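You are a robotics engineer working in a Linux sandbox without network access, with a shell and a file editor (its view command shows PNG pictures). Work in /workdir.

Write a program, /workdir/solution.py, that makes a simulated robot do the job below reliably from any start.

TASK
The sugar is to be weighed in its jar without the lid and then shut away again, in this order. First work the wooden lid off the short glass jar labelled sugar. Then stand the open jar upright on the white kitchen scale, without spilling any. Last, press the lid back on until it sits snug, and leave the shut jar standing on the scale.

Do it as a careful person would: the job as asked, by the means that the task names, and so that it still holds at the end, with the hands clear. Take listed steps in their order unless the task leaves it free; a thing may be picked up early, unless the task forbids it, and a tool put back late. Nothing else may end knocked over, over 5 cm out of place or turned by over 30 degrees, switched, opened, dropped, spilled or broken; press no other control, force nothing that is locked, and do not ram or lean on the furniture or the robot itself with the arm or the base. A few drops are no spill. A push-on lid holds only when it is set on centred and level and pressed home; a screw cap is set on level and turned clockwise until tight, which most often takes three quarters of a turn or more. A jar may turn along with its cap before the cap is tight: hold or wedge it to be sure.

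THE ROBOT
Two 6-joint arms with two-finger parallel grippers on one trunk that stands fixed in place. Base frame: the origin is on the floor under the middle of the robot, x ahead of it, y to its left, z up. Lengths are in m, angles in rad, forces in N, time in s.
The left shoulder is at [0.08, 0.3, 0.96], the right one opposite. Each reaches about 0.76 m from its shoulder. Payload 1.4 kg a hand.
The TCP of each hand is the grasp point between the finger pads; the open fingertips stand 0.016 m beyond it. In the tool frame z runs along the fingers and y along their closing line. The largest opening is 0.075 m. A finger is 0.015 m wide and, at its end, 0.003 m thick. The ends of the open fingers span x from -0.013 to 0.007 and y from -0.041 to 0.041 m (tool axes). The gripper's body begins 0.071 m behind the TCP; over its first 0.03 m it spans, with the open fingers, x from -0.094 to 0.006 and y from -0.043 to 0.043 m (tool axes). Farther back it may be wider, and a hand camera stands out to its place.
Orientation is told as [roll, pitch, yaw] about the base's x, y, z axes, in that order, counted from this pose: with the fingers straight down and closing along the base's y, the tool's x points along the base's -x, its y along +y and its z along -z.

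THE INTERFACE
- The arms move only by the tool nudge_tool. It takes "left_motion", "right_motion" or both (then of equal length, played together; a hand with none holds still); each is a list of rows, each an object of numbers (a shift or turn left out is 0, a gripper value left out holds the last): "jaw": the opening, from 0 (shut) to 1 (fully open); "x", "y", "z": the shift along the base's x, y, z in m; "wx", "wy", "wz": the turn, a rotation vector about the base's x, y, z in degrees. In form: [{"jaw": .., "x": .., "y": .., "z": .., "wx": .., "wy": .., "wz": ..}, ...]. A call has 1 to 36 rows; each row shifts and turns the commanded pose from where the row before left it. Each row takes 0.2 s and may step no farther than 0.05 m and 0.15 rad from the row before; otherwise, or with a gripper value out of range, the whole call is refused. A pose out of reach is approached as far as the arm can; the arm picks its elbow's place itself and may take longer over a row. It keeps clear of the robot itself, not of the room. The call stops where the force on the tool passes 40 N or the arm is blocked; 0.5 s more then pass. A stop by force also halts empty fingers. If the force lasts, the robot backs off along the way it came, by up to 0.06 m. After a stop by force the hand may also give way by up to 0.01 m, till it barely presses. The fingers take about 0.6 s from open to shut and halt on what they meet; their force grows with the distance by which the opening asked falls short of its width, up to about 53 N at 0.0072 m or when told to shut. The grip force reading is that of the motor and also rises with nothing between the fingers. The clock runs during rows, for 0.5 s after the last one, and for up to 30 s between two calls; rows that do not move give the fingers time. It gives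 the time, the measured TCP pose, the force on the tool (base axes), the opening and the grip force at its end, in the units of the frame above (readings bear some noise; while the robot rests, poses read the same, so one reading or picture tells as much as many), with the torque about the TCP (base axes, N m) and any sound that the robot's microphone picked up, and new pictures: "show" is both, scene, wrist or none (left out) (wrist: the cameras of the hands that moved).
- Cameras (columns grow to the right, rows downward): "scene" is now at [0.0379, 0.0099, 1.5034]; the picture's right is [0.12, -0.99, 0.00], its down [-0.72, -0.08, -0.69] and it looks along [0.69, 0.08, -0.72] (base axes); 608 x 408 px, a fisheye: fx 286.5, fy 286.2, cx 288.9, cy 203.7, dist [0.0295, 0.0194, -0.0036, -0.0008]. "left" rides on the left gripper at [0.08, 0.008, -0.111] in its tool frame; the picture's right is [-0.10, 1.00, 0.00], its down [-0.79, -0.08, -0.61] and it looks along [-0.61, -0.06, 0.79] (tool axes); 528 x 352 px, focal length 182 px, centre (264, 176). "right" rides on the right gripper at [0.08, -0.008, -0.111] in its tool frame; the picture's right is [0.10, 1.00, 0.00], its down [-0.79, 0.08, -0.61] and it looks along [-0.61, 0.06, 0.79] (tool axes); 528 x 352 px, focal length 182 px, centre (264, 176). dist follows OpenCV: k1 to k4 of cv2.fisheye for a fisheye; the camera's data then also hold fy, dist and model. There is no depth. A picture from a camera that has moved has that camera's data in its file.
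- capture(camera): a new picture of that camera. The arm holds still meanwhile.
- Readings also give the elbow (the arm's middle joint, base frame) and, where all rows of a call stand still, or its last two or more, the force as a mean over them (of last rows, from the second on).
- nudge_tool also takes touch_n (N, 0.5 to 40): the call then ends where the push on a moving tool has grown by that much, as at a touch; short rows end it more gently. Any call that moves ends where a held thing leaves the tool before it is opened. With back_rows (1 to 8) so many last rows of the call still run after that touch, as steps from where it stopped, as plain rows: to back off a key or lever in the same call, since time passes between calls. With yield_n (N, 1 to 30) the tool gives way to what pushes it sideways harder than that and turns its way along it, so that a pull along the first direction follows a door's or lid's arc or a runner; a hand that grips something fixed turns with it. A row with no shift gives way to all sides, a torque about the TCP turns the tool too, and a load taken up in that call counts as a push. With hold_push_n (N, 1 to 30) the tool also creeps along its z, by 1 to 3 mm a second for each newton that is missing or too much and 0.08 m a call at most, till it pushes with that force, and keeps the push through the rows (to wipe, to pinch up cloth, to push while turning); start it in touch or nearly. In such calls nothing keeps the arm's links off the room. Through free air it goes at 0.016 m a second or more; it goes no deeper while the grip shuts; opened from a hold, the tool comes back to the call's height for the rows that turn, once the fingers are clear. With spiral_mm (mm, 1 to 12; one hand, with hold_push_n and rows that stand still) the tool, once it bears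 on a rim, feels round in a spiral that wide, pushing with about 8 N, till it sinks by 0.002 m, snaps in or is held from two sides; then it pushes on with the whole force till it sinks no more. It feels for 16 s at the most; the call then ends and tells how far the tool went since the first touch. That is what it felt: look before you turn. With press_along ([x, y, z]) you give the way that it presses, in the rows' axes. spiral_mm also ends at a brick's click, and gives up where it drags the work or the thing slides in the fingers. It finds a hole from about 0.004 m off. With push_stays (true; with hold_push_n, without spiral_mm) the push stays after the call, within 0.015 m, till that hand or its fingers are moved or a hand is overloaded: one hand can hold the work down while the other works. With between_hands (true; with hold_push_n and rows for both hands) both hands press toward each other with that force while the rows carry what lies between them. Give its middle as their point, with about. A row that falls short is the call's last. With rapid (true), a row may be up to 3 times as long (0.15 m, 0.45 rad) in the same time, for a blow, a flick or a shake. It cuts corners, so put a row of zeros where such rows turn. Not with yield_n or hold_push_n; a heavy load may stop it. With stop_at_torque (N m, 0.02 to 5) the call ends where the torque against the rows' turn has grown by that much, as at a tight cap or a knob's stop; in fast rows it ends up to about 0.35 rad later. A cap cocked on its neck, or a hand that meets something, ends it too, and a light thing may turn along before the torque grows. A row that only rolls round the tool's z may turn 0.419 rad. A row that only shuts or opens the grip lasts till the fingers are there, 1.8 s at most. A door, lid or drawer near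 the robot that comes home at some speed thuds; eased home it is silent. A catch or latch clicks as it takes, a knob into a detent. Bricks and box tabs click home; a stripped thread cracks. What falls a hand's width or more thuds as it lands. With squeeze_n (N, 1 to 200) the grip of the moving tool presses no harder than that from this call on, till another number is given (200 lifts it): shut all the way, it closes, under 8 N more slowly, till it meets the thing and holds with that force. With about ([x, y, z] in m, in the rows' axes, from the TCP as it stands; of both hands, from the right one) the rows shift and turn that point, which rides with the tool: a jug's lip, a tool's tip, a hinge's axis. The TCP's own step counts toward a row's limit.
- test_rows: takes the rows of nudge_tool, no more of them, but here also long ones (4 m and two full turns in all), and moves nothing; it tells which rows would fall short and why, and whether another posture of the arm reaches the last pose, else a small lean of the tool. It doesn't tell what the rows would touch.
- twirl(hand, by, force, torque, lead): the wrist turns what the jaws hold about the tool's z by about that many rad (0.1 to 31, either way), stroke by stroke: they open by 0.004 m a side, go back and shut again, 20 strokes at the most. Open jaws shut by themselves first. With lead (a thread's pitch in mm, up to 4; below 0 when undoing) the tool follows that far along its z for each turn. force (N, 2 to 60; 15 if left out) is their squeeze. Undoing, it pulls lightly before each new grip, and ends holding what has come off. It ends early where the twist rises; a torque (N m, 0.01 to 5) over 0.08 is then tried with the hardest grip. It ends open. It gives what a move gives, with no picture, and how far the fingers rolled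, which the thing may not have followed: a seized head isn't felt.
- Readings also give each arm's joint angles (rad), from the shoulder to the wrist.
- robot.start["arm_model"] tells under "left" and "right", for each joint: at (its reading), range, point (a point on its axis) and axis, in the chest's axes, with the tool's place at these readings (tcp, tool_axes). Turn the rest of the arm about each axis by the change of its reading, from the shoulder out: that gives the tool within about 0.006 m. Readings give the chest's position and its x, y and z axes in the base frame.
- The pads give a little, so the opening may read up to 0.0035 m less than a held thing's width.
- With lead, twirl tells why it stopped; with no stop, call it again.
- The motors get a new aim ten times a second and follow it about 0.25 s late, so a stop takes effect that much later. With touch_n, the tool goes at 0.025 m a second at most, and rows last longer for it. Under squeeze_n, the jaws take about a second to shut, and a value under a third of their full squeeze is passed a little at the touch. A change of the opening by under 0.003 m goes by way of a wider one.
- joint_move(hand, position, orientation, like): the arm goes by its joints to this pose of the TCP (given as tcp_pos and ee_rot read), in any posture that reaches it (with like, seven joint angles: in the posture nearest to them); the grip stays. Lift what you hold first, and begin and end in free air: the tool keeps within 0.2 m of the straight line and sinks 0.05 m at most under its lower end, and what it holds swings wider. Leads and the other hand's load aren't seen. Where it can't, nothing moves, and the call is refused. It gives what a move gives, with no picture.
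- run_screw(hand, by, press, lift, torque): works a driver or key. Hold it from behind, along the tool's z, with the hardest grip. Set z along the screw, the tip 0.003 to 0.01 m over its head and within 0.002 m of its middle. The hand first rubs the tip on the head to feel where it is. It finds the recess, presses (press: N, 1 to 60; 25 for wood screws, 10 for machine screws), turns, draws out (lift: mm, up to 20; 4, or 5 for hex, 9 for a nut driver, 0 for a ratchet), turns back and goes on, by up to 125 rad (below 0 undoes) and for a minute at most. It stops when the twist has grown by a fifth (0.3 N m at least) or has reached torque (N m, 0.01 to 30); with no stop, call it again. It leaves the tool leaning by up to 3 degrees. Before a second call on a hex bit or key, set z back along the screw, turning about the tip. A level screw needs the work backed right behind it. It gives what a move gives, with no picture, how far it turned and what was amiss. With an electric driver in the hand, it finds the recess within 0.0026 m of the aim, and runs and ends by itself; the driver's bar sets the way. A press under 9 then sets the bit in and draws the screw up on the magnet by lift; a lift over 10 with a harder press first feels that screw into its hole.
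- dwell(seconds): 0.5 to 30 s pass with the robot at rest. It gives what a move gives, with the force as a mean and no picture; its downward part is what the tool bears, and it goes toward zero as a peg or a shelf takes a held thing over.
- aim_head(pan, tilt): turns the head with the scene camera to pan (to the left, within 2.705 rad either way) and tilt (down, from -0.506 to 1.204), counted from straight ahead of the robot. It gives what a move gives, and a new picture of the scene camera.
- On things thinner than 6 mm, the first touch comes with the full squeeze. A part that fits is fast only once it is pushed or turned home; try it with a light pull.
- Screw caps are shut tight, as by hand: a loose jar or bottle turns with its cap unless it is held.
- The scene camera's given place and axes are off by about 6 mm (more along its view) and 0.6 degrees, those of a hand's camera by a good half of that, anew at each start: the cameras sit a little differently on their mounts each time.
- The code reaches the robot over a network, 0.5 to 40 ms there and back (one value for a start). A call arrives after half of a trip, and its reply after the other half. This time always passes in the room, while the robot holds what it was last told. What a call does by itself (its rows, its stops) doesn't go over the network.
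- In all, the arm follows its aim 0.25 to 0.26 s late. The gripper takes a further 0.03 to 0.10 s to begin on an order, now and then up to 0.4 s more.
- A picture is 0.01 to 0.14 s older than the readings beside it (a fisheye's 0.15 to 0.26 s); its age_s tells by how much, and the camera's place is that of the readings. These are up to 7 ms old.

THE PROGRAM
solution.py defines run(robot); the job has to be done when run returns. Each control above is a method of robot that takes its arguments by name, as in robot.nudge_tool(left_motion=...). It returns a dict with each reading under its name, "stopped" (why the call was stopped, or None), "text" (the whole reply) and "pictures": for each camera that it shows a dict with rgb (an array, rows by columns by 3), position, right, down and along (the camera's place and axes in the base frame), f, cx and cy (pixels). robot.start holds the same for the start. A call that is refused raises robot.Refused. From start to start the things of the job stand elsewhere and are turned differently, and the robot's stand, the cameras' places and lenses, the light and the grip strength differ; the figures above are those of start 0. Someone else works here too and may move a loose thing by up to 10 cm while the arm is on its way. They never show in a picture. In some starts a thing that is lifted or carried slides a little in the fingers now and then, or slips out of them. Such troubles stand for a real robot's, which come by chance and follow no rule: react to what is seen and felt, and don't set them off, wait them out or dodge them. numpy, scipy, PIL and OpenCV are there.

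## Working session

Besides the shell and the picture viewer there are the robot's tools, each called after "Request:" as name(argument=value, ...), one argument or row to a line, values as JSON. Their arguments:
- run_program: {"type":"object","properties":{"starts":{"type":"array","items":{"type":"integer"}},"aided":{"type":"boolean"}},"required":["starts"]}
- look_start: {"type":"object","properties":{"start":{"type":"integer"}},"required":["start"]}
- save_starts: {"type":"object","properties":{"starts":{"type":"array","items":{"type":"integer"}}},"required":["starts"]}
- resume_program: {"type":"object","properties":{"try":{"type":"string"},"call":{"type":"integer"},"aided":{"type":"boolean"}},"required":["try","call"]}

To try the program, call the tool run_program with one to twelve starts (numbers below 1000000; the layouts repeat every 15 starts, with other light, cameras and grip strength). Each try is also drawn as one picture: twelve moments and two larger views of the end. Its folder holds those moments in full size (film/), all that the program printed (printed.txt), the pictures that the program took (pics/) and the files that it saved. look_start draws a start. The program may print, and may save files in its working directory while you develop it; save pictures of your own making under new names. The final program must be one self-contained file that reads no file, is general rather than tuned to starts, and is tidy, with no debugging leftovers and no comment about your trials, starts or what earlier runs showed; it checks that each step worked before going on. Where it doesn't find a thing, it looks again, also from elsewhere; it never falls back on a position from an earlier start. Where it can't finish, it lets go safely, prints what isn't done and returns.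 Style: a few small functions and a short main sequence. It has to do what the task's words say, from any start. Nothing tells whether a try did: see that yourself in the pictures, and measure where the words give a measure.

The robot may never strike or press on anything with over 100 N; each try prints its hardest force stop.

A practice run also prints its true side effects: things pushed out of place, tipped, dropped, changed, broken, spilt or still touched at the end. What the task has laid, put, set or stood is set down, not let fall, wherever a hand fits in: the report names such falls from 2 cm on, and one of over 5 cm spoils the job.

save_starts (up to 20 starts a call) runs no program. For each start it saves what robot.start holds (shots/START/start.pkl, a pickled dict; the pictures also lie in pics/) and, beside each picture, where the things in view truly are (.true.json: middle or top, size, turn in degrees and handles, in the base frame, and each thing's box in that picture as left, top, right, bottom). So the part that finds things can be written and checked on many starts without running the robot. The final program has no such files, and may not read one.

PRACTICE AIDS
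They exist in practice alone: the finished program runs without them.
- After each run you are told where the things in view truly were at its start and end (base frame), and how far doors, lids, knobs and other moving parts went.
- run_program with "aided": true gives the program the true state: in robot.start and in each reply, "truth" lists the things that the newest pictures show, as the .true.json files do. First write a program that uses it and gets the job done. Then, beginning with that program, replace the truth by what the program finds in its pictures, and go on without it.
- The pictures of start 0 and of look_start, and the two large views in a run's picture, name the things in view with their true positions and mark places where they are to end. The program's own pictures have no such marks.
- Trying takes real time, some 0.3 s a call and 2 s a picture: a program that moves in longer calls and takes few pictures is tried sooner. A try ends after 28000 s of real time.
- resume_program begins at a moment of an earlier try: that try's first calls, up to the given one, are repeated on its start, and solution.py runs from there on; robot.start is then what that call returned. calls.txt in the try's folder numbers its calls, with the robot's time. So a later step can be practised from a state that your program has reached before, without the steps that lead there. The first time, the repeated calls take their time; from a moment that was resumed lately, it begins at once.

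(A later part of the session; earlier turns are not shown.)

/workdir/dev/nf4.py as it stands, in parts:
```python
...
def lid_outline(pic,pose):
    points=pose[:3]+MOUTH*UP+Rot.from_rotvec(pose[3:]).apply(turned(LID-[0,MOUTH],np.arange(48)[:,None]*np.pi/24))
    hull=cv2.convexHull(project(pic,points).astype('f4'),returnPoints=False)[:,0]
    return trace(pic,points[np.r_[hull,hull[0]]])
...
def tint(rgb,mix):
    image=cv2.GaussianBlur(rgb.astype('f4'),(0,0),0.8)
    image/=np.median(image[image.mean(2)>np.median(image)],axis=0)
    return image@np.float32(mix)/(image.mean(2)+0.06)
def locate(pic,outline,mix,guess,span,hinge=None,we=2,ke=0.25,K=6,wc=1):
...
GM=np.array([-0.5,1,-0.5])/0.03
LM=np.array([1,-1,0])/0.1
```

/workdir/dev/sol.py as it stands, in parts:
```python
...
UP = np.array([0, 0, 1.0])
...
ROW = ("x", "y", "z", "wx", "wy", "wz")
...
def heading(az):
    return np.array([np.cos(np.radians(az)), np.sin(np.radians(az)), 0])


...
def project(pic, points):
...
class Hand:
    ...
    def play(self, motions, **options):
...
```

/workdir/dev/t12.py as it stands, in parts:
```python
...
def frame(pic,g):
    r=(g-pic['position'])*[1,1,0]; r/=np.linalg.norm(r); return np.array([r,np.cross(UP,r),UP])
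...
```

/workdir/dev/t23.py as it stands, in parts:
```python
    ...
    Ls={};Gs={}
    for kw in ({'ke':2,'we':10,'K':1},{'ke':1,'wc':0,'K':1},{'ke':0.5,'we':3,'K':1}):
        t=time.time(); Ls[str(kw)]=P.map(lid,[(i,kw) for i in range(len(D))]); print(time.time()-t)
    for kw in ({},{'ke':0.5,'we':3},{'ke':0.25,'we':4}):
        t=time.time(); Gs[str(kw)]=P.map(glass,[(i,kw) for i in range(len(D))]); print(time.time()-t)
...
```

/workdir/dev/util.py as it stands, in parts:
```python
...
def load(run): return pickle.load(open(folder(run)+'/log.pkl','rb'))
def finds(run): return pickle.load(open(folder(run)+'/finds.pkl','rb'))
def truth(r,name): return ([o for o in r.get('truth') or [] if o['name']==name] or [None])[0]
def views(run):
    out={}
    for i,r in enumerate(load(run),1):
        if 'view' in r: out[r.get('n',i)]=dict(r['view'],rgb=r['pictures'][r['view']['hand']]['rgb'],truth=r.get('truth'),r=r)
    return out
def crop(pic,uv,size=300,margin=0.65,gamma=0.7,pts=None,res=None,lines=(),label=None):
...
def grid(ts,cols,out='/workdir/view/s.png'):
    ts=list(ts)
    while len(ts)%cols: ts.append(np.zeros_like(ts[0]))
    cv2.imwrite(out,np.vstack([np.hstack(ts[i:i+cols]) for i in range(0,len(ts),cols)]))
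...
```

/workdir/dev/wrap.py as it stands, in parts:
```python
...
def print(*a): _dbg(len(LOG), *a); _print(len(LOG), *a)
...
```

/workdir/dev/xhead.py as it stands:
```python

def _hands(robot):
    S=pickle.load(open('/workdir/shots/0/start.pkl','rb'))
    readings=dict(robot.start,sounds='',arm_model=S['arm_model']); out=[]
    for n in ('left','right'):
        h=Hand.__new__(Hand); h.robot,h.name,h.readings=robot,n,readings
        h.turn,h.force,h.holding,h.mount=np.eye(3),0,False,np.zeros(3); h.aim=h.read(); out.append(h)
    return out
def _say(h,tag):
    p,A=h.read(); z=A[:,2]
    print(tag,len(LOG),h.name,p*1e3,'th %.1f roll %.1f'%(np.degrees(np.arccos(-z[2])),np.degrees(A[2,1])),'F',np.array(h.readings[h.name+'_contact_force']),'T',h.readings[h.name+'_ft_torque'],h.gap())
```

```bash
cd /workdir/dev; sed -i "s/for kw in ({'ke':2,'we':10,'K':1},{'ke':1,'wc':0,'K':1},{'ke':0.5,'we':3,'K':1}):/for kw in ({'ke':0.7,'we':10,'K':3},{'ke':0.5,'wc':0,'K':3}):/; s/for kw in ({},{'ke':0.5,'we':3},{'ke':0.25,'we':4}):/for kw in ({'ke':0.7,'we':10},{'ke':0.5,'wc':0},{'ke':0.25,'we':4}):/" t23.py; time OMP_NUM_THREADS=1 python t23.py
```

```text
34.08235001564026
38.317546367645264
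4.957444906234741
5.064915657043457
4.5655622482299805
{'ke': 0.7, 'we': 10, 'K': 3} {'ke': 0.7, 'we': 10} 
 mean [-0.  -0.3  0.7 -1.6  7.8  6.1] std [2.5 0.7 0.7 1.2 0.7 0.5] min [-4.4 -1.9 -0.9 -3.7  6.   3.8] max [16.6  4.1  3.3  3.7  8.9  6.7]
{'ke': 0.7, 'we': 10, 'K': 3} {'ke': 0.5, 'wc': 0} 
 mean [-0.  -0.3  0.6 -1.6  7.8  6.1] std [2.5 0.8 0.8 1.2 0.7 0.5] min [-4.4 -1.9 -1.1 -3.7  6.   3.8] max [16.5  4.1  3.5  3.7  8.9  6.7]
{'ke': 0.7, 'we': 10, 'K': 3} {'ke': 0.25, 'we': 4} 
 mean [-0.2 -0.3  0.6 -1.6  7.8  6.2] std [1.1 0.5 0.7 1.2 0.7 0.4] min [-3.4 -1.3 -1.  -3.7  6.   4.3] max [2.5 0.7 2.2 3.7 8.9 6.6]
{'ke': 0.5, 'wc': 0, 'K': 3} {'ke': 0.7, 'we': 10} 
 mean [ 0.3 -0.2  0.9 -1.3  7.5  6.1] std [2.5 0.7 0.8 0.9 0.8 0.5] min [-4.6 -1.9 -0.9 -3.4  5.9  3.8] max [16.9  4.2  3.7  2.8  8.7  6.7]
{'ke': 0.5, 'wc': 0, 'K': 3} {'ke': 0.5, 'wc': 0} 
 mean [ 0.3 -0.2  0.9 -1.3  7.5  6.1] std [2.5 0.8 0.8 0.9 0.8 0.5] min [-4.6 -1.9 -1.1 -3.4  5.9  3.8] max [16.9  4.2  3.9  2.8  8.7  6.7]
{'ke': 0.5, 'wc': 0, 'K': 3} {'ke': 0.25, 'we': 4} 
 mean [ 0.2 -0.2  0.8 -1.3  7.5  6.2] std [1.1 0.5 0.7 0.9 0.8 0.4] min [-2.1 -1.2 -0.8 -3.4  5.9  4.3] max [3.1 0.8 2.8 2.8 8.7 6.6]
real	1m27.715s
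user	2m41.927s
sys	0m3.117s
```

```bash
cd /workdir/dev; cat > t24.py <<'E'
from nf4 import *
from t12 import frame
from multiprocessing import Pool
import os,sys
cv2.setNumThreads(1)
KW={'find_lid':(lid_outline,LM,dict(ke=1,wc=0,K=3)),'find_glass':(glass_outline,GM,dict(ke=.25,we=3))}
def one(run):
    V=views(run); out=[]
    for name,n,a,old in finds(run):
        if not name.startswith('find'): continue
        v=V[n]; w=v['r']['where']; J=truth(v,'sugar jar')
        if J is None or v['r'][v['hand']+'_finger_gap']<0.0735 and not(w=='shut_jar' and a[1]>0.02): continue
        if w=='shut_jar' and v['hand']=='left': continue
        T=np.array(J['centre'])-[0,0,.054]; o,m,kw=KW[name]
        p,c,s=locate(v,o,m,a[0],a[1],**kw)
        F=frame(v,T); wrong=locate(v,o,m,p[:3]+F[1]*0.11*(-1)**n,0.025,**kw)[1]
        out.append((run,n,v['hand'],w,name,a[1],p[:3]-T,old[0]-T,c,wrong,F,np.linalg.norm(T[:2]-v['position'][:2])))
    return out
if __name__=='__main__':
    runs=[os.path.basename(d) for d in sorted(glob.glob('/workdir/runs/02[12]*'))]
    with Pool(2) as P: R=sum(P.map(one,runs),[])
    pickle.dump(R,open('all.pkl','wb'))
E
time OMP_NUM_THREADS=1 python t24.py; cat > t25.py <<'E'
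from util import *
R=pickle.load(open('all.pkl','rb')); G={}
for r in R:
    ref=np.median([q[6] for q in R if q[0]==r[0] and q[2]==r[2] and q[5]<=0.02] or [r[6]],0)
    e=r[10]@(r[6]-ref)*1e3; eo=r[10]@(r[7]-ref)*1e3
    G.setdefault((r[2],r[3],r[4],r[5]),[]).append(np.r_[e,eo,r[8]*10,r[9]*10])
    if np.abs(e).max()>9: print('  out',r[:6],e,eo,round(r[8],2))
for k,E in G.items():
    E=np.array(E); print(k,len(E),'mean',E.mean(0)[:3],'std',E.std(0)[:3],'old std',E.std(0)[3:6],'score min %.1f med %.1f'%(E[:,6].min(),np.median(E[:,6])),'wrong max %.1f'%E[:,7].max())
E
python t25.py
```

```text
  out ('021_start0', 10, 'left', 'fetch/close_in/look', 'find_lid', 0.045) [-52.9  -7.4   9.9] [ 0.1  0.8 -3.6] 0.47
  out ('021_start1', 60, 'right', 'open_jar/close_in/look', 'find_lid', 0.045) [-13.9   3.3  -7.1] [ 35.5  -5.3 -14.9] 0.83
  out ('021_start1', 140, 'left', 'shut_jar/look', 'find_lid', 0.008) [ 3.8 -5.8 21.6] [ 3.1 -6.  22. ] 0.67
  out ('021_start1', 143, 'left', 'shut_jar/look', 'find_lid', 0.008) [ 7.1  3.2 28.5] [ 5.   2.8 28.7] 0.66
  out ('021_start1', 147, 'left', 'shut_jar/look', 'find_lid', 0.008) [ 5.5  2.2 26.8] [ 5.7  2.  27.4] 0.65
  out ('021_start1', 163, 'right', 'shut_jar/look', 'find_lid', 0.02) [-10.6  -8.4  -4.9] [-9.6 -8.5 -4.5] 0.72
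  out ('021_start10', 119, 'left', 'shut_jar/look', 'find_lid', 0.008) [-1.1  2.  25.2] [-0.3  1.9 25.8] 0.65
  out ('021_start10', 130, 'left', 'shut_jar/look', 'find_lid', 0.008) [-2.7  0.9 25.4] [-0.5  0.9 26.2] 0.63
  out ('021_start12', 119, 'left', 'shut_jar/look', 'find_lid', 0.008) [ 1.4  1.  27.4] [ 3.   0.5 28. ] 0.62
  out ('021_start12', 123, 'left', 'shut_jar/look', 'find_lid', 0.008) [ 3.6  1.4 25.1] [ 2.4  1.1 25.2] 0.6
  out ('021_start13', 59, 'right', 'open_jar/close_in/look', 'find_lid', 0.045) [38.5 -4.  -5.7] [29.9 -2.3 -4.3] 0.55
  out ('021_start13', 125, 'left', 'shut_jar/look', 'find_lid', 0.008) [-1.9  0.7 26.6] [ 3.8  2.  28.1] 0.65
  out ('021_start14', 50, 'right', 'open_jar/close_in/look', 'find_lid', 0.045) [55.9 21.  21.4] [ 0.3  0.5 -3.1] 0.58
  out ('021_start14', 119, 'left', 'shut_jar/look', 'find_lid', 0.008) [ 0.6  0.  23.2] [ 5.8  1.1 24.5] 0.58
  out ('021_start14', 125, 'left', 'shut_jar/look', 'find_lid', 0.008) [ 0.8 -1.4 23.2] [ 7.7 -0.3 24.8] 0.57
  out ('021_start14', 131, 'left', 'shut_jar/look', 'find_lid', 0.008) [ 6.2 -0.5 33.3] [11.3  0.6 35. ] 0.58
  out ('021_start14', 158, 'left', 'shut_jar/look', 'find_lid', 0.008) [17.9  5.4 31.1] [33.3  7.2 35.3] 0.36
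  out ('021_start14', 162, 'left', 'shut_jar/look', 'find_lid', 0.008) [19.4 -4.  27.2] [35.6 -1.4 29.5] 0.38
  out ('021_start14', 166, 'left', 'shut_jar/look', 'find_lid', 0.008) [24.  -3.4 31.8] [38.  -1.9 34.4] 0.41
  out ('021_start2', 142, 'left', 'shut_jar/look', 'find_lid', 0.008) [ 5.2 -6.5 23.5] [ 7.1 -6.3 24.8] 0.68
  out ('021_start2', 149, 'left', 'shut_jar/look', 'find_lid', 0.008) [ 5.5  1.  25.7] [ 3.3  0.2 25.8] 0.7
  out ('021_start3', 53, 'right', 'open_jar/close_in/look', 'find_lid', 0.045) [27.5  0.3 -6. ] [35.8 -1.1 -7. ] 0.61
  out ('021_start3', 124, 'left', 'shut_jar/look', 'find_lid', 0.008) [ 3.4 -4.  20.7] [ 1.4 -4.1 21. ] 0.68
  out ('021_start3', 127, 'left', 'shut_jar/look', 'find_lid', 0.008) [ 0.6  0.4 20.9] [ 1.2  0.5 21.4] 0.66
  out ('021_start3', 132, 'left', 'shut_jar/look', 'find_lid', 0.008) [32.9 13.5 27.3] [ 7.6 26.  19.4] 0.36
  out ('021_start5', 58, 'right', 'open_jar/close_in/look', 'find_lid', 0.045) [18.1 -4.  -3.1] [15.  -3.1 -2.9] 0.58
  out ('021_start5', 124, 'left', 'shut_jar/look', 'find_lid', 0.008) [ 2.4  3.7 23.5] [ 2.6  3.4 24. ] 0.67
  out ('021_start5', 135, 'left', 'shut_jar/look', 'find_lid', 0.008) [ 2.6 -0.4 26.6] [ 2.2 -0.9 27. ] 0.69
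  out ('021_start5', 140, 'left', 'shut_jar/look', 'find_lid', 0.008) [ 2.9  1.  28.6] [ 2.   0.4 28.7] 0.7
  out ('021_start5', 163, 'left', 'shut_jar/look', 'find_lid', 0.008) [18.4  7.8 33.8] [23.9  8.4 35. ] 0.55
  out ('021_start5', 168, 'left', 'shut_jar/look', 'find_lid', 0.008) [17.5 -1.6 32.6] [28.  -0.3 35.2] 0.53
  out ('021_start5', 188, 'left', 'shut_jar/look', 'find_lid', 0.008) [12.2  0.4 26. ] [25.1  3.2 28.4] 0.57
  out ('021_start5', 194, 'left', 'shut_jar/look', 'find_lid', 0.008) [22.2 -1.9 32.8] [23.7 -2.1 33.9] 0.58
  out ('021_start5', 199, 'left', 'shut_jar/look', 'find_lid', 0.008) [ 8.6 -5.1 31. ] [21.2 -2.4 33.2] 0.62
  out ('021_start9', 119, 'left', 'shut_jar/look', 'find_lid', 0.008) [ 3.6  0.8 27.9] [ 3.   0.5 28.3] 0.24
  out ('021_start9', 129, 'left', 'shut_jar/look', 'find_lid', 0.008) [ 0.7 -1.5 22.1] [ 0.8 -1.8 22.2] 0.21
  out ('021_start9', 137, 'left', 'shut_jar/look', 'find_lid', 0.008) [ 2.4 -0.7 27.9] [ 0.9 -0.9 27.7] 0.28
  out ('022_start15', 10, 'left', 'fetch/close_in/look', 'find_lid', 0.045) [ 24.9 -23.1  22.3] [ 1.8  0.7 -2.5] 0.64
  out ('022_start15', 123, 'left', 'shut_jar/look', 'find_lid', 0.008) [ 0.2  0.3 25.7] [ 2.5  0.8 26.3] 0.31
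  out ('022_start15', 131, 'left', 'shut_jar/look', 'find_lid', 0.008) [-0.8  1.9 24.4] [ 1.1  2.3 24.6] 0.31
  out ('022_start15', 138, 'left', 'shut_jar/look', 'find_lid', 0.008) [-0.3  1.4 26.2] [ 1.5  2.  26.7] 0.31
  out ('022_start16', 10, 'left', 'fetch/close_in/look', 'find_lid', 0.045) [-4.6  2.8 -9.6] [-2.1  2.5 -9.9] 0.91
  out ('022_start16', 104, 'left', 'weigh/close_in/look', 'find_glass', 0.01) [-10.3  -6.4 -17.3] [-0.8 -4.9 -9.1] 0.37
  out ('022_start16', 139, 'left', 'shut_jar/look', 'find_lid', 0.008) [ 3.5  1.5 21.9] [11.8  2.9 24. ] 0.58
  out ('022_start16', 146, 'left', 'shut_jar/look', 'find_glass', 0.01) [13.4  1.7 13. ] [-2.3 -1.6  5. ] 0.37
  out ('022_start16', 146, 'left', 'shut_jar/look', 'find_lid', 0.008) [ 1.1 -0.9 21.8] [11.4  0.7 24.1] 0.59
  out ('022_start16', 152, 'left', 'shut_jar/look', 'find_glass', 0.01) [13.8  2.4 13.7] [ 0.4 -0.7  5. ] 0.44
  out ('022_start16', 152, 'left', 'shut_jar/look', 'find_lid', 0.008) [ 4.5 -3.7 24.1] [11.5 -2.7 25.6] 0.59
  out ('022_start17', 120, 'left', 'shut_jar/look', 'find_lid', 0.008) [ 4.8 -1.2 23. ] [ 6.5 -0.8 24.1] 0.63
  out ('022_start17', 125, 'left', 'shut_jar/look', 'find_lid', 0.008) [ 5.7  0.9 27.3] [ 8.2  1.3 28.4] 0.64
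  out ('022_start17', 135, 'left', 'shut_jar/look', 'find_lid', 0.008) [ 7.7 -0.8 27.7] [10.4 -0.6 28.4] 0.62
  out ('022_start20', 132, 'left', 'shut_jar/look', 'find_lid', 0.008) [ 5.2 -0.2 31.5] [ 5.8 -0.1 32.1] 0.47
  out ('022_start20', 138, 'left', 'shut_jar/look', 'find_lid', 0.008) [ 2.2  0.9 21.4] [ 3.1  1.2 21.7] 0.23
  out ('022_start20', 144, 'left', 'shut_jar/look', 'find_lid', 0.008) [ 1.3  0.4 25.7] [ 3.2  0.5 26.1] 0.25
  out ('022_start21', 56, 'right', 'open_jar/close_in/look', 'find_lid', 0.045) [-40.1  -9.6   7.2] [  3.6 -16.8  -0.7] 0.76
  out ('022_start21', 59, 'right', 'open_jar/close_in/look', 'find_lid', 0.02) [ -4.7   3.2 -21.7] [ 12.8 -17.5  23.3] 0.23
  out ('022_start21', 64, 'right', 'open_jar/close_in/look', 'find_lid', 0.01) [ 4.4 -3.5 21.7] [  1.9 -10.   21.7] 0.21
  out ('022_start22', 10, 'left', 'fetch/close_in/look', 'find_lid', 0.045) [-21.3 -50.4  17.5] [-2.7  0.1 -1.7] 0.55
  out ('022_start22', 34, 'left', 'fetch/close_in/look', 'find_lid', 0.045) [-10.1 -47.1  23.6] [-0.8 -0.1 -2.7] 0.57
  out ('022_start22', 153, 'left', 'shut_jar/look', 'find_lid', 0.008) [18.1  1.  19.4] [ 1.6 -1.3 14.6] 0.24
  out ('022_start22', 157, 'left', 'shut_jar/look', 'find_lid', 0.008) [ 6.2 -1.1 19.5] [ 4.5 -1.  18.7] 0.47
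  out ('022_start23', 120, 'left', 'shut_jar/look', 'find_lid', 0.008) [ 9.1  4.6 28.4] [ 8.2  3.8 28.5] 0.67
  out ('022_start23', 128, 'left', 'shut_jar/look', 'find_lid', 0.008) [ 6.9  1.7 25.8] [ 7.6  2.  26.6] 0.62
  out ('022_start23', 131, 'left', 'shut_jar/look', 'find_lid', 0.008) [ 7.8  1.1 26.1] [ 7.6  1.  26.6] 0.65
  out ('022_start24', 12, 'left', 'fetch/close_in/look', 'find_lid', 0.02) [ 9.2  1.2 -0.5] [ 8.9  1.4 -0.9] 0.6
  out ('022_start24', 54, 'right', 'open_jar/close_in/look', 'find_lid', 0.045) [22.3 -3.6 -5. ] [23.2 -3.3 -4.9] 0.64
  out ('022_start24', 117, 'left', 'shut_jar/look', 'find_lid', 0.008) [29.1 25.1 30.3] [10.2 23.7 29.3] 0.19
  out ('022_start24', 124, 'left', 'shut_jar/look', 'find_lid', 0.008) [  9.1 -11.4  15.5] [ 9.6 11.1 16.2] 0.06
  out ('022_start24', 133, 'left', 'shut_jar/look', 'find_lid', 0.008) [  8.6 -13.9  18. ] [-10.6   1.2  13.8] 0.23
  out ('022_start25', 53, 'right', 'open_jar/close_in/look', 'find_lid', 0.045) [40.1 -5.5 -5.7] [23.5 -3.2 -3.4] 0.56
  out ('022_start25', 122, 'left', 'shut_jar/look', 'find_lid', 0.008) [ 4.7  7.1 31. ] [10.7  8.4 32.8] 0.62
  out ('022_start25', 126, 'left', 'shut_jar/look', 'find_lid', 0.008) [ 4.2  0.8 25.7] [ 9.   1.9 27.5] 0.61
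  out ('022_start25', 131, 'left', 'shut_jar/look', 'find_lid', 0.008) [ 8.2  0.7 33. ] [15.1  2.1 35.2] 0.62
  out ('022_start26', 52, 'left', 'fetch/look', 'find_lid', 0.015) [24.9  2.7 -1.2] [-0.  -0.4 -0.1] 0.09
  out ('022_start26', 133, 'left', 'shut_jar/look', 'find_lid', 0.008) [ 4.1  3.  29. ] [10.   3.8 30.9] 0.6
  out ('022_start26', 140, 'left', 'shut_jar/look', 'find_lid', 0.008) [ 4.5  0.3 25.9] [ 8.2  0.9 27.2] 0.6
  out ('022_start26', 148, 'left', 'shut_jar/look', 'find_lid', 0.008) [ 6.9 -0.  30. ] [10.7  0.1 31. ] 0.62
('left', 'fetch/close_in/look', 'find_lid', 0.045) 25 mean [-3.1 -4.2  0.5] std [12.4 14.1  8.2] old std [2.3 1.4 1.9] score min 4.7 med 7.8 wrong max 2.7
('left', 'fetch/close_in/look', 'find_lid', 0.02) 25 mean [ 2.   0.8 -0.5] std [1.9 1.1 1. ] old std [1.6 1.1 1.1] score min 5.6 med 6.7 wrong max 3.0
('left', 'fetch/close_in/look', 'find_lid', 0.01) 25 mean [ 0.5  1.4 -0.3] std [1.7 1.9 1.1] old std [1.7 1.9 1.1] score min 3.1 med 5.8 wrong max 2.0
('left', 'fetch/look', 'find_lid', 0.015) 22 mean [ 1.1 -0.8 -0.9] std [5.4 1.1 2.3] old std [1.6 0.8 2.3] score min 0.9 med 4.4 wrong max 1.2
('right', 'open_jar/close_in/look', 'find_lid', 0.045) 22 mean [ 7.6 -0.  -1. ] std [19.6  5.4  5.7] old std [12.7  4.   3.2] score min 5.3 med 6.6 wrong max 3.2
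('right', 'open_jar/close_in/look', 'find_lid', 0.02) 22 mean [ 0.6  0.4 -1.1] std [1.6 1.  4.5] old std [3.7 4.  4.9] score min 2.3 med 5.5 wrong max 2.0
('right', 'open_jar/close_in/look', 'find_lid', 0.01) 22 mean [-0.   0.7  1.4] std [1.1 1.6 4.6] old std [2.7 2.7 4.6] score min 2.1 med 4.3 wrong max 1.5
('left', 'weigh/close_in/look', 'find_glass', 0.02) 38 mean [-1.  -0.3  0.2] std [2.  0.9 2. ] old std [2.1 0.7 1.9] score min 4.6 med 5.0 wrong max 1.3
('left', 'weigh/close_in/look', 'find_glass', 0.01) 19 mean [-1.3 -1.  -1.6] std [2.6 1.6 4.5] old std [2.6 1.4 3.8] score min 3.2 med 4.3 wrong max 1.3
('left', 'weigh/look', 'find_glass', 0.02) 18 mean [-1.5 -0.3 -0.8] std [3.5 0.9 1.5] old std [2.5 1.3 2.4] score min 4.5 med 5.2 wrong max 2.7
('left', 'shut_jar/look', 'find_glass', 0.01) 57 mean [-0.6 -0.3  0.3] std [3.9 1.1 2.7] old std [2.3 1.2 3.8] score min 3.7 med 5.3 wrong max 2.9
('left', 'shut_jar/look', 'find_lid', 0.008) 57 mean [ 6.9  0.4 25.8] std [7.5 5.2 4.8] old std [9.4 5.4 5.4] score min 0.6 med 6.0 wrong max 2.8
('right', 'shut_jar/look', 'find_lid', 0.02) 16 mean [ 0.5 -3.6 -0.3] std [3.6 1.6 1.3] old std [3.3 1.6 1.2] score min 6.2 med 7.2 wrong max 2.8
real	0m49.414s
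user	1m24.841s
sys	0m5.564s
```

```bash
cd /workdir/dev; cat > t26.py <<'E'
from nf4 import *
ts=[]
for run,n in (('021_start0',10),('022_start22',10),('021_start14',50),('021_start13',59),('022_start25',53),('022_start26',52),('022_start21',56),('021_start1',60)):
    v=views(run)[n]; a=[f for f in finds(run) if f[1]==n and f[0]=='find_lid'][0][2]
    p,c,s=locate(v,lid_outline,LM,a[0],a[1],ke=1,wc=0,K=3); uv=project(v,lid_outline(v,p)[0]); 
    T=np.array(truth(v,'sugar jar lid')['centre']); B=project(v,np.array([T+z*UP+0.06*heading(a) for z in (-.03,0.03) for a in range(0,360,30)]))
    col=tint(v['rgb'],LM)
    ts+=[crop(v,B,320,0.6,0.6,pts=uv,label='%s %d %.2f %.2f'%(run,n,c,s)),crop(dict(v,rgb=np.dstack([np.clip(col*45+40,0,255)]*3).astype('u1')),B,320,0.6,1)]
grid(ts,4)
E
python t26.py
```

```text
(no output)
```

View /workdir/view/s.png

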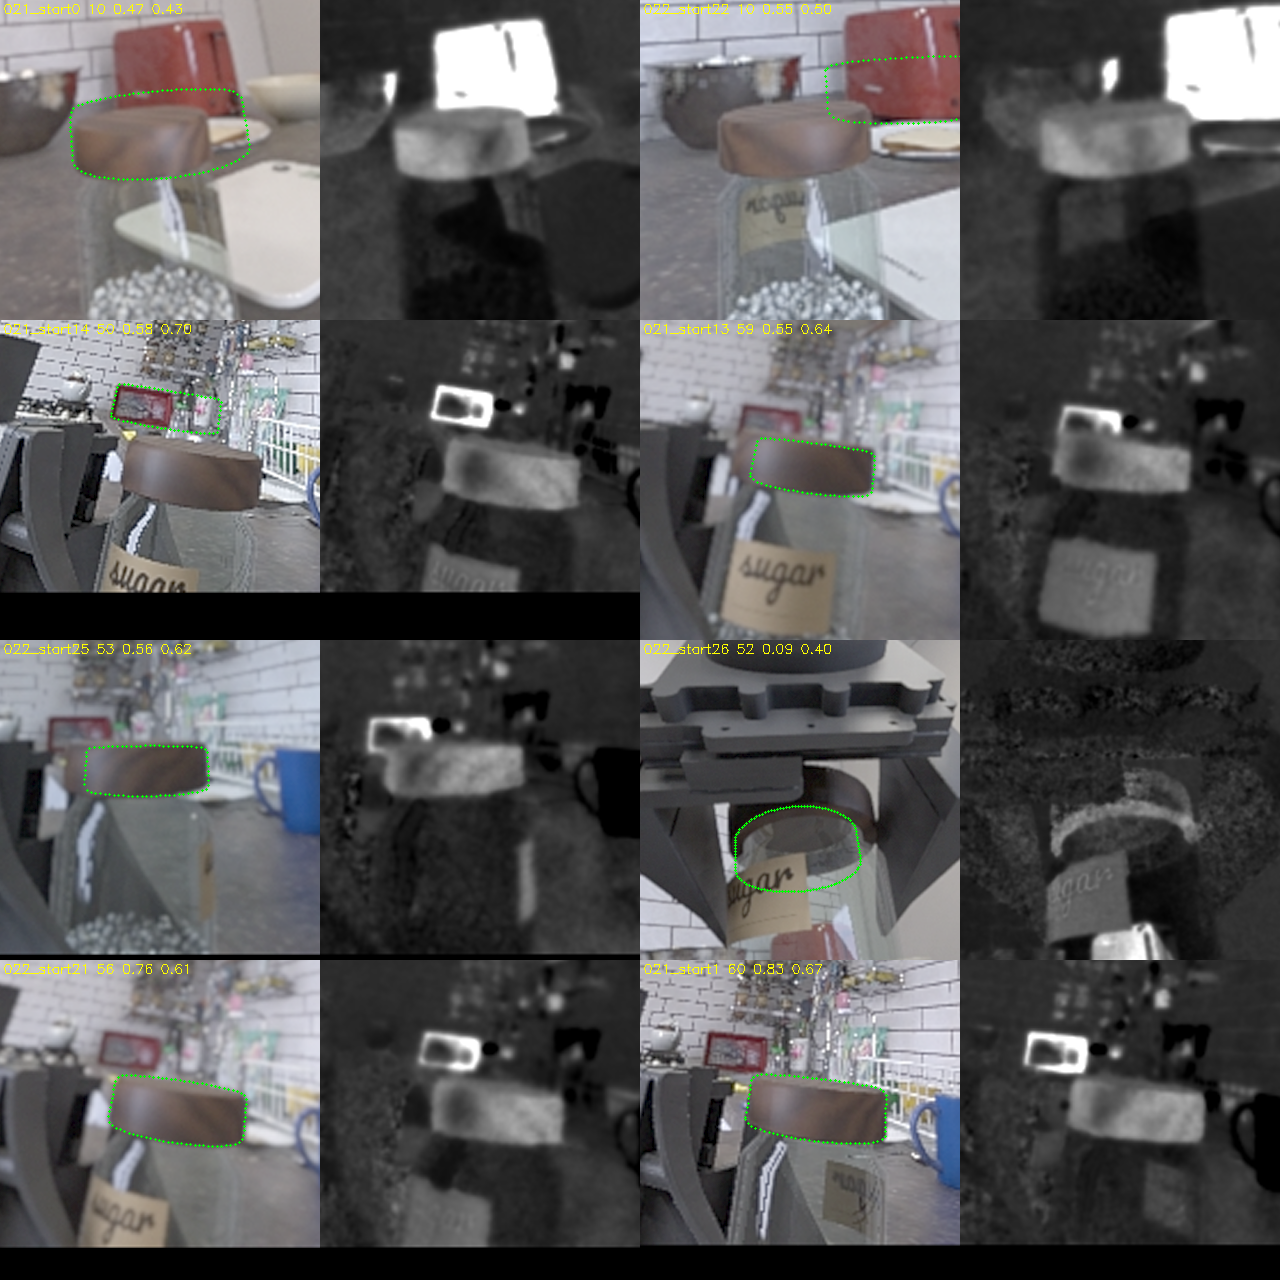

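```bash
cd /workdir/dev; cat > t27.py <<'E'
from util import *
import os,sys
for d in sorted(glob.glob('/workdir/runs/'+sys.argv[1])):
    run=os.path.basename(d)
    if not os.path.exists(d+'/log.pkl'): continue
    S=pickle.load(open(d+'/start.pkl','rb')); seen={}
    for r in [dict(S,n=0,where='')]+load(run):
        names=[o['name'] for o in r.get('truth') or []]
        for o in r.get('truth') or []:
            if 'centre' not in o or names.count(o['name'])>1 or o['name']=='mug': continue
            if 'sugar' in o['name'] and r['n']>21: continue
            c=np.array(o['centre'])
            if o['name'] in seen and np.linalg.norm(c-seen[o['name']])>0.008: print(run,r['n'],r['where'],o['name'],seen[o['name']]*1e3,c*1e3)
            seen[o['name']]=c
E
python t27.py '0[012]*' | grep -v "^00\|^01[0-35-9]" | head -30
cat > x1.py <<'E'
def _run(robot):
    left,right=_hands(robot)
    _say(right,'start'); _say(left,'left')
    rows=[dict(zip(ROW,np.array([2.1e-3,2.1e-3,23.7e-3,2.2,-3.4,0.2])/2))]*2
    print(robot.test_rows(right_motion=rows)['text'])
    for k in range(8):
        try: right.play([dict(zip(ROW,np.array([2.1e-3,2.1e-3,23.7e-3,2.2,-3.4,0.2])/5))])
        except Trouble as t: print(t)
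        _say(right,'pull'); print(right.readings['sounds'])
E
sed -i 's/h.turn,h.force,h.holding,h.mount=np.eye(3),0,False,np.zeros(3)/h.turn,h.force,h.held,h.mount=np.eye(3),0,0,np.zeros(3)/' xhead.py
cat sol.py wrap.py xhead.py x1.py > ../solution.py; sed -n 108,114p ../runs/022_start19/calls.txt | cut -c1-200
```

```text
108 124.5 s nudge_tool
109 125.2 s nudge_tool
110 126.0 s nudge_tool
111 126.7 s nudge_tool
112 128.2 s nudge_tool
113 129.6 s nudge_tool
114 130.6 s aim_headTraceback (most recent call last):
  File "/workdir/dev/t27.py", line 6, in <module>
    S=pickle.load(open(d+'/start.pkl','rb')); seen={}
                  ~~~~^^^^^^^^^^^^^^^^^^^^^
FileNotFoundError: [Errno 2] No such file or directory: '/workdir/runs/002_start7/start.pkl'
```

Request:
resume_program(
  try="022_start19",
  call=112,
  aided=true,
)

```text
start 19: the program ran to its end; ended at 135 s after 9 calls; force stops 0; side effects: jar sugar is still touched; jar sugar/cap is still touched; picture: runs/023_start19/film.png
truly, at the start (base frame, m): sugar jar middle [0.673, 0.11, 0.934], turned -143.0 degrees; kitchen scale pan top [0.63, -0.062, 0.898], turned 0.0 degrees; kitchen scale tare button middle [0.685, -0.166, 0.899], slid to -0.0 (shut 0.0, open 0.002); kitchen scale middle [0.63, -0.08, 0.889], turned 0.0 degrees; sugar jar lid middle [0.673, 0.11, 0.987], turned -143.0 degrees; cutlery drawer middle [0.748, 0.385, 0.743], slid to 0.0 (shut 0.0, open 0.4)
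truly, at the end (base frame, m): sugar jar middle [0.577, 0.096, 0.934], turned -175.0 degrees; kitchen scale pan top [0.63, -0.062, 0.898], turned 0.0 degrees; sugar jar lid middle [0.577, 0.097, 0.987], turned -175.0 degrees; kitchen scale middle [0.63, -0.08, 0.889], turned 0.0 degrees; kitchen scale tare button middle [0.685, -0.166, 0.899], slid to -0.0 (shut 0.0, open 0.002); cutlery drawer middle [0.748, 0.385, 0.743], slid to 0.0 (shut 0.0, open 0.4); mug middle [0.915, 0.305, 0.927], turned -155.0 degrees; mug middle [0.885, 0.405, 0.927], turned 170.0 degrees
truly, parts that move: kitchen scale tare button slides from 0 (shut) to 2 (open) mm: -0 at the start, -0 to -0 on the way, -0 at the end; cutlery drawer slides from 0 (shut) to 400 (open) mm: 0 at the start, 0 to 0 on the way, 0 at the end
0 start 0 right [ 560.1  106.7 1017.3] th 83.4 roll -5.5 F [ 2.   0.8 -1. ] T [0.01, -0.1, -0.06] 0.0696
0 left 0 left [579.7  98.7 895.2] th 88.6 roll -2.1 F [ 0.5 -0.7  4. ] T [0.18, 0.26, 0.01] 0.0695
1 every row is in reach
2 pull 2 right [ 559.7  107.  1017.5] th 83.4 roll -5.5 F [-0.9  0.  -1.3] T [0.05, -0.12, 0.05] 0.0696
2 None
3 pull 3 right [ 560.4  106.4 1017.5] th 83.4 roll -5.6 F [-2.3 -1.  -0.9] T [0.09, -0.14, 0.01] 0.0696
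3 NoneNone
4 pull 4 right [ 560.   106.8 1018.3] th 83.4 roll -5.6 F [ 1.   1.6 -1.8] T [0.08, -0.16, -0.02] 0.0696
4 NoneNoneNone
5 pull 5 right [ 559.9  106.9 1018.4] th 83.4 roll -5.6 F [ 0.2  1.5 -1.4] T [0.08, -0.19, 0.08] 0.0696
5 NoneNoneNoneNone
6 stopped in row 1 (right hand): the arm was blocked; the commanded pose is now the measured one
6 pull 6 right [ 559.9  106.8 1016.5] th 83.4 roll -5.5 F [-0.4  0.   0.2] T [-0.01, -0.05, 0.04] 0.0696
6 NoneNoneNoneNoneNone
7 pull 7 right [ 560.7  106.1 1016.5] th 83.4 roll -5.5 F [-2.3 -0.2 -0.3] T [-0.04, 0.04, 0.02] 0.0696
7 NoneNoneNoneNoneNoneNone
8 pull 8 right [ 560.1  106.8 1016.9] th 83.5 roll -5.5 F [2.4 2.  0.1] T [-0.14, 0.14, 0.02] 0.0696
8 NoneNoneNoneNoneNoneNoneNone
9 pull 9 right [ 560.   106.7 1017.1] th 83.5 roll -5.4 F [-1.5 -0.4 -1.7] T [0.06, -0.06, 0.09] 0.0696
9 NoneNoneNoneNoneNoneNoneNoneNone
```

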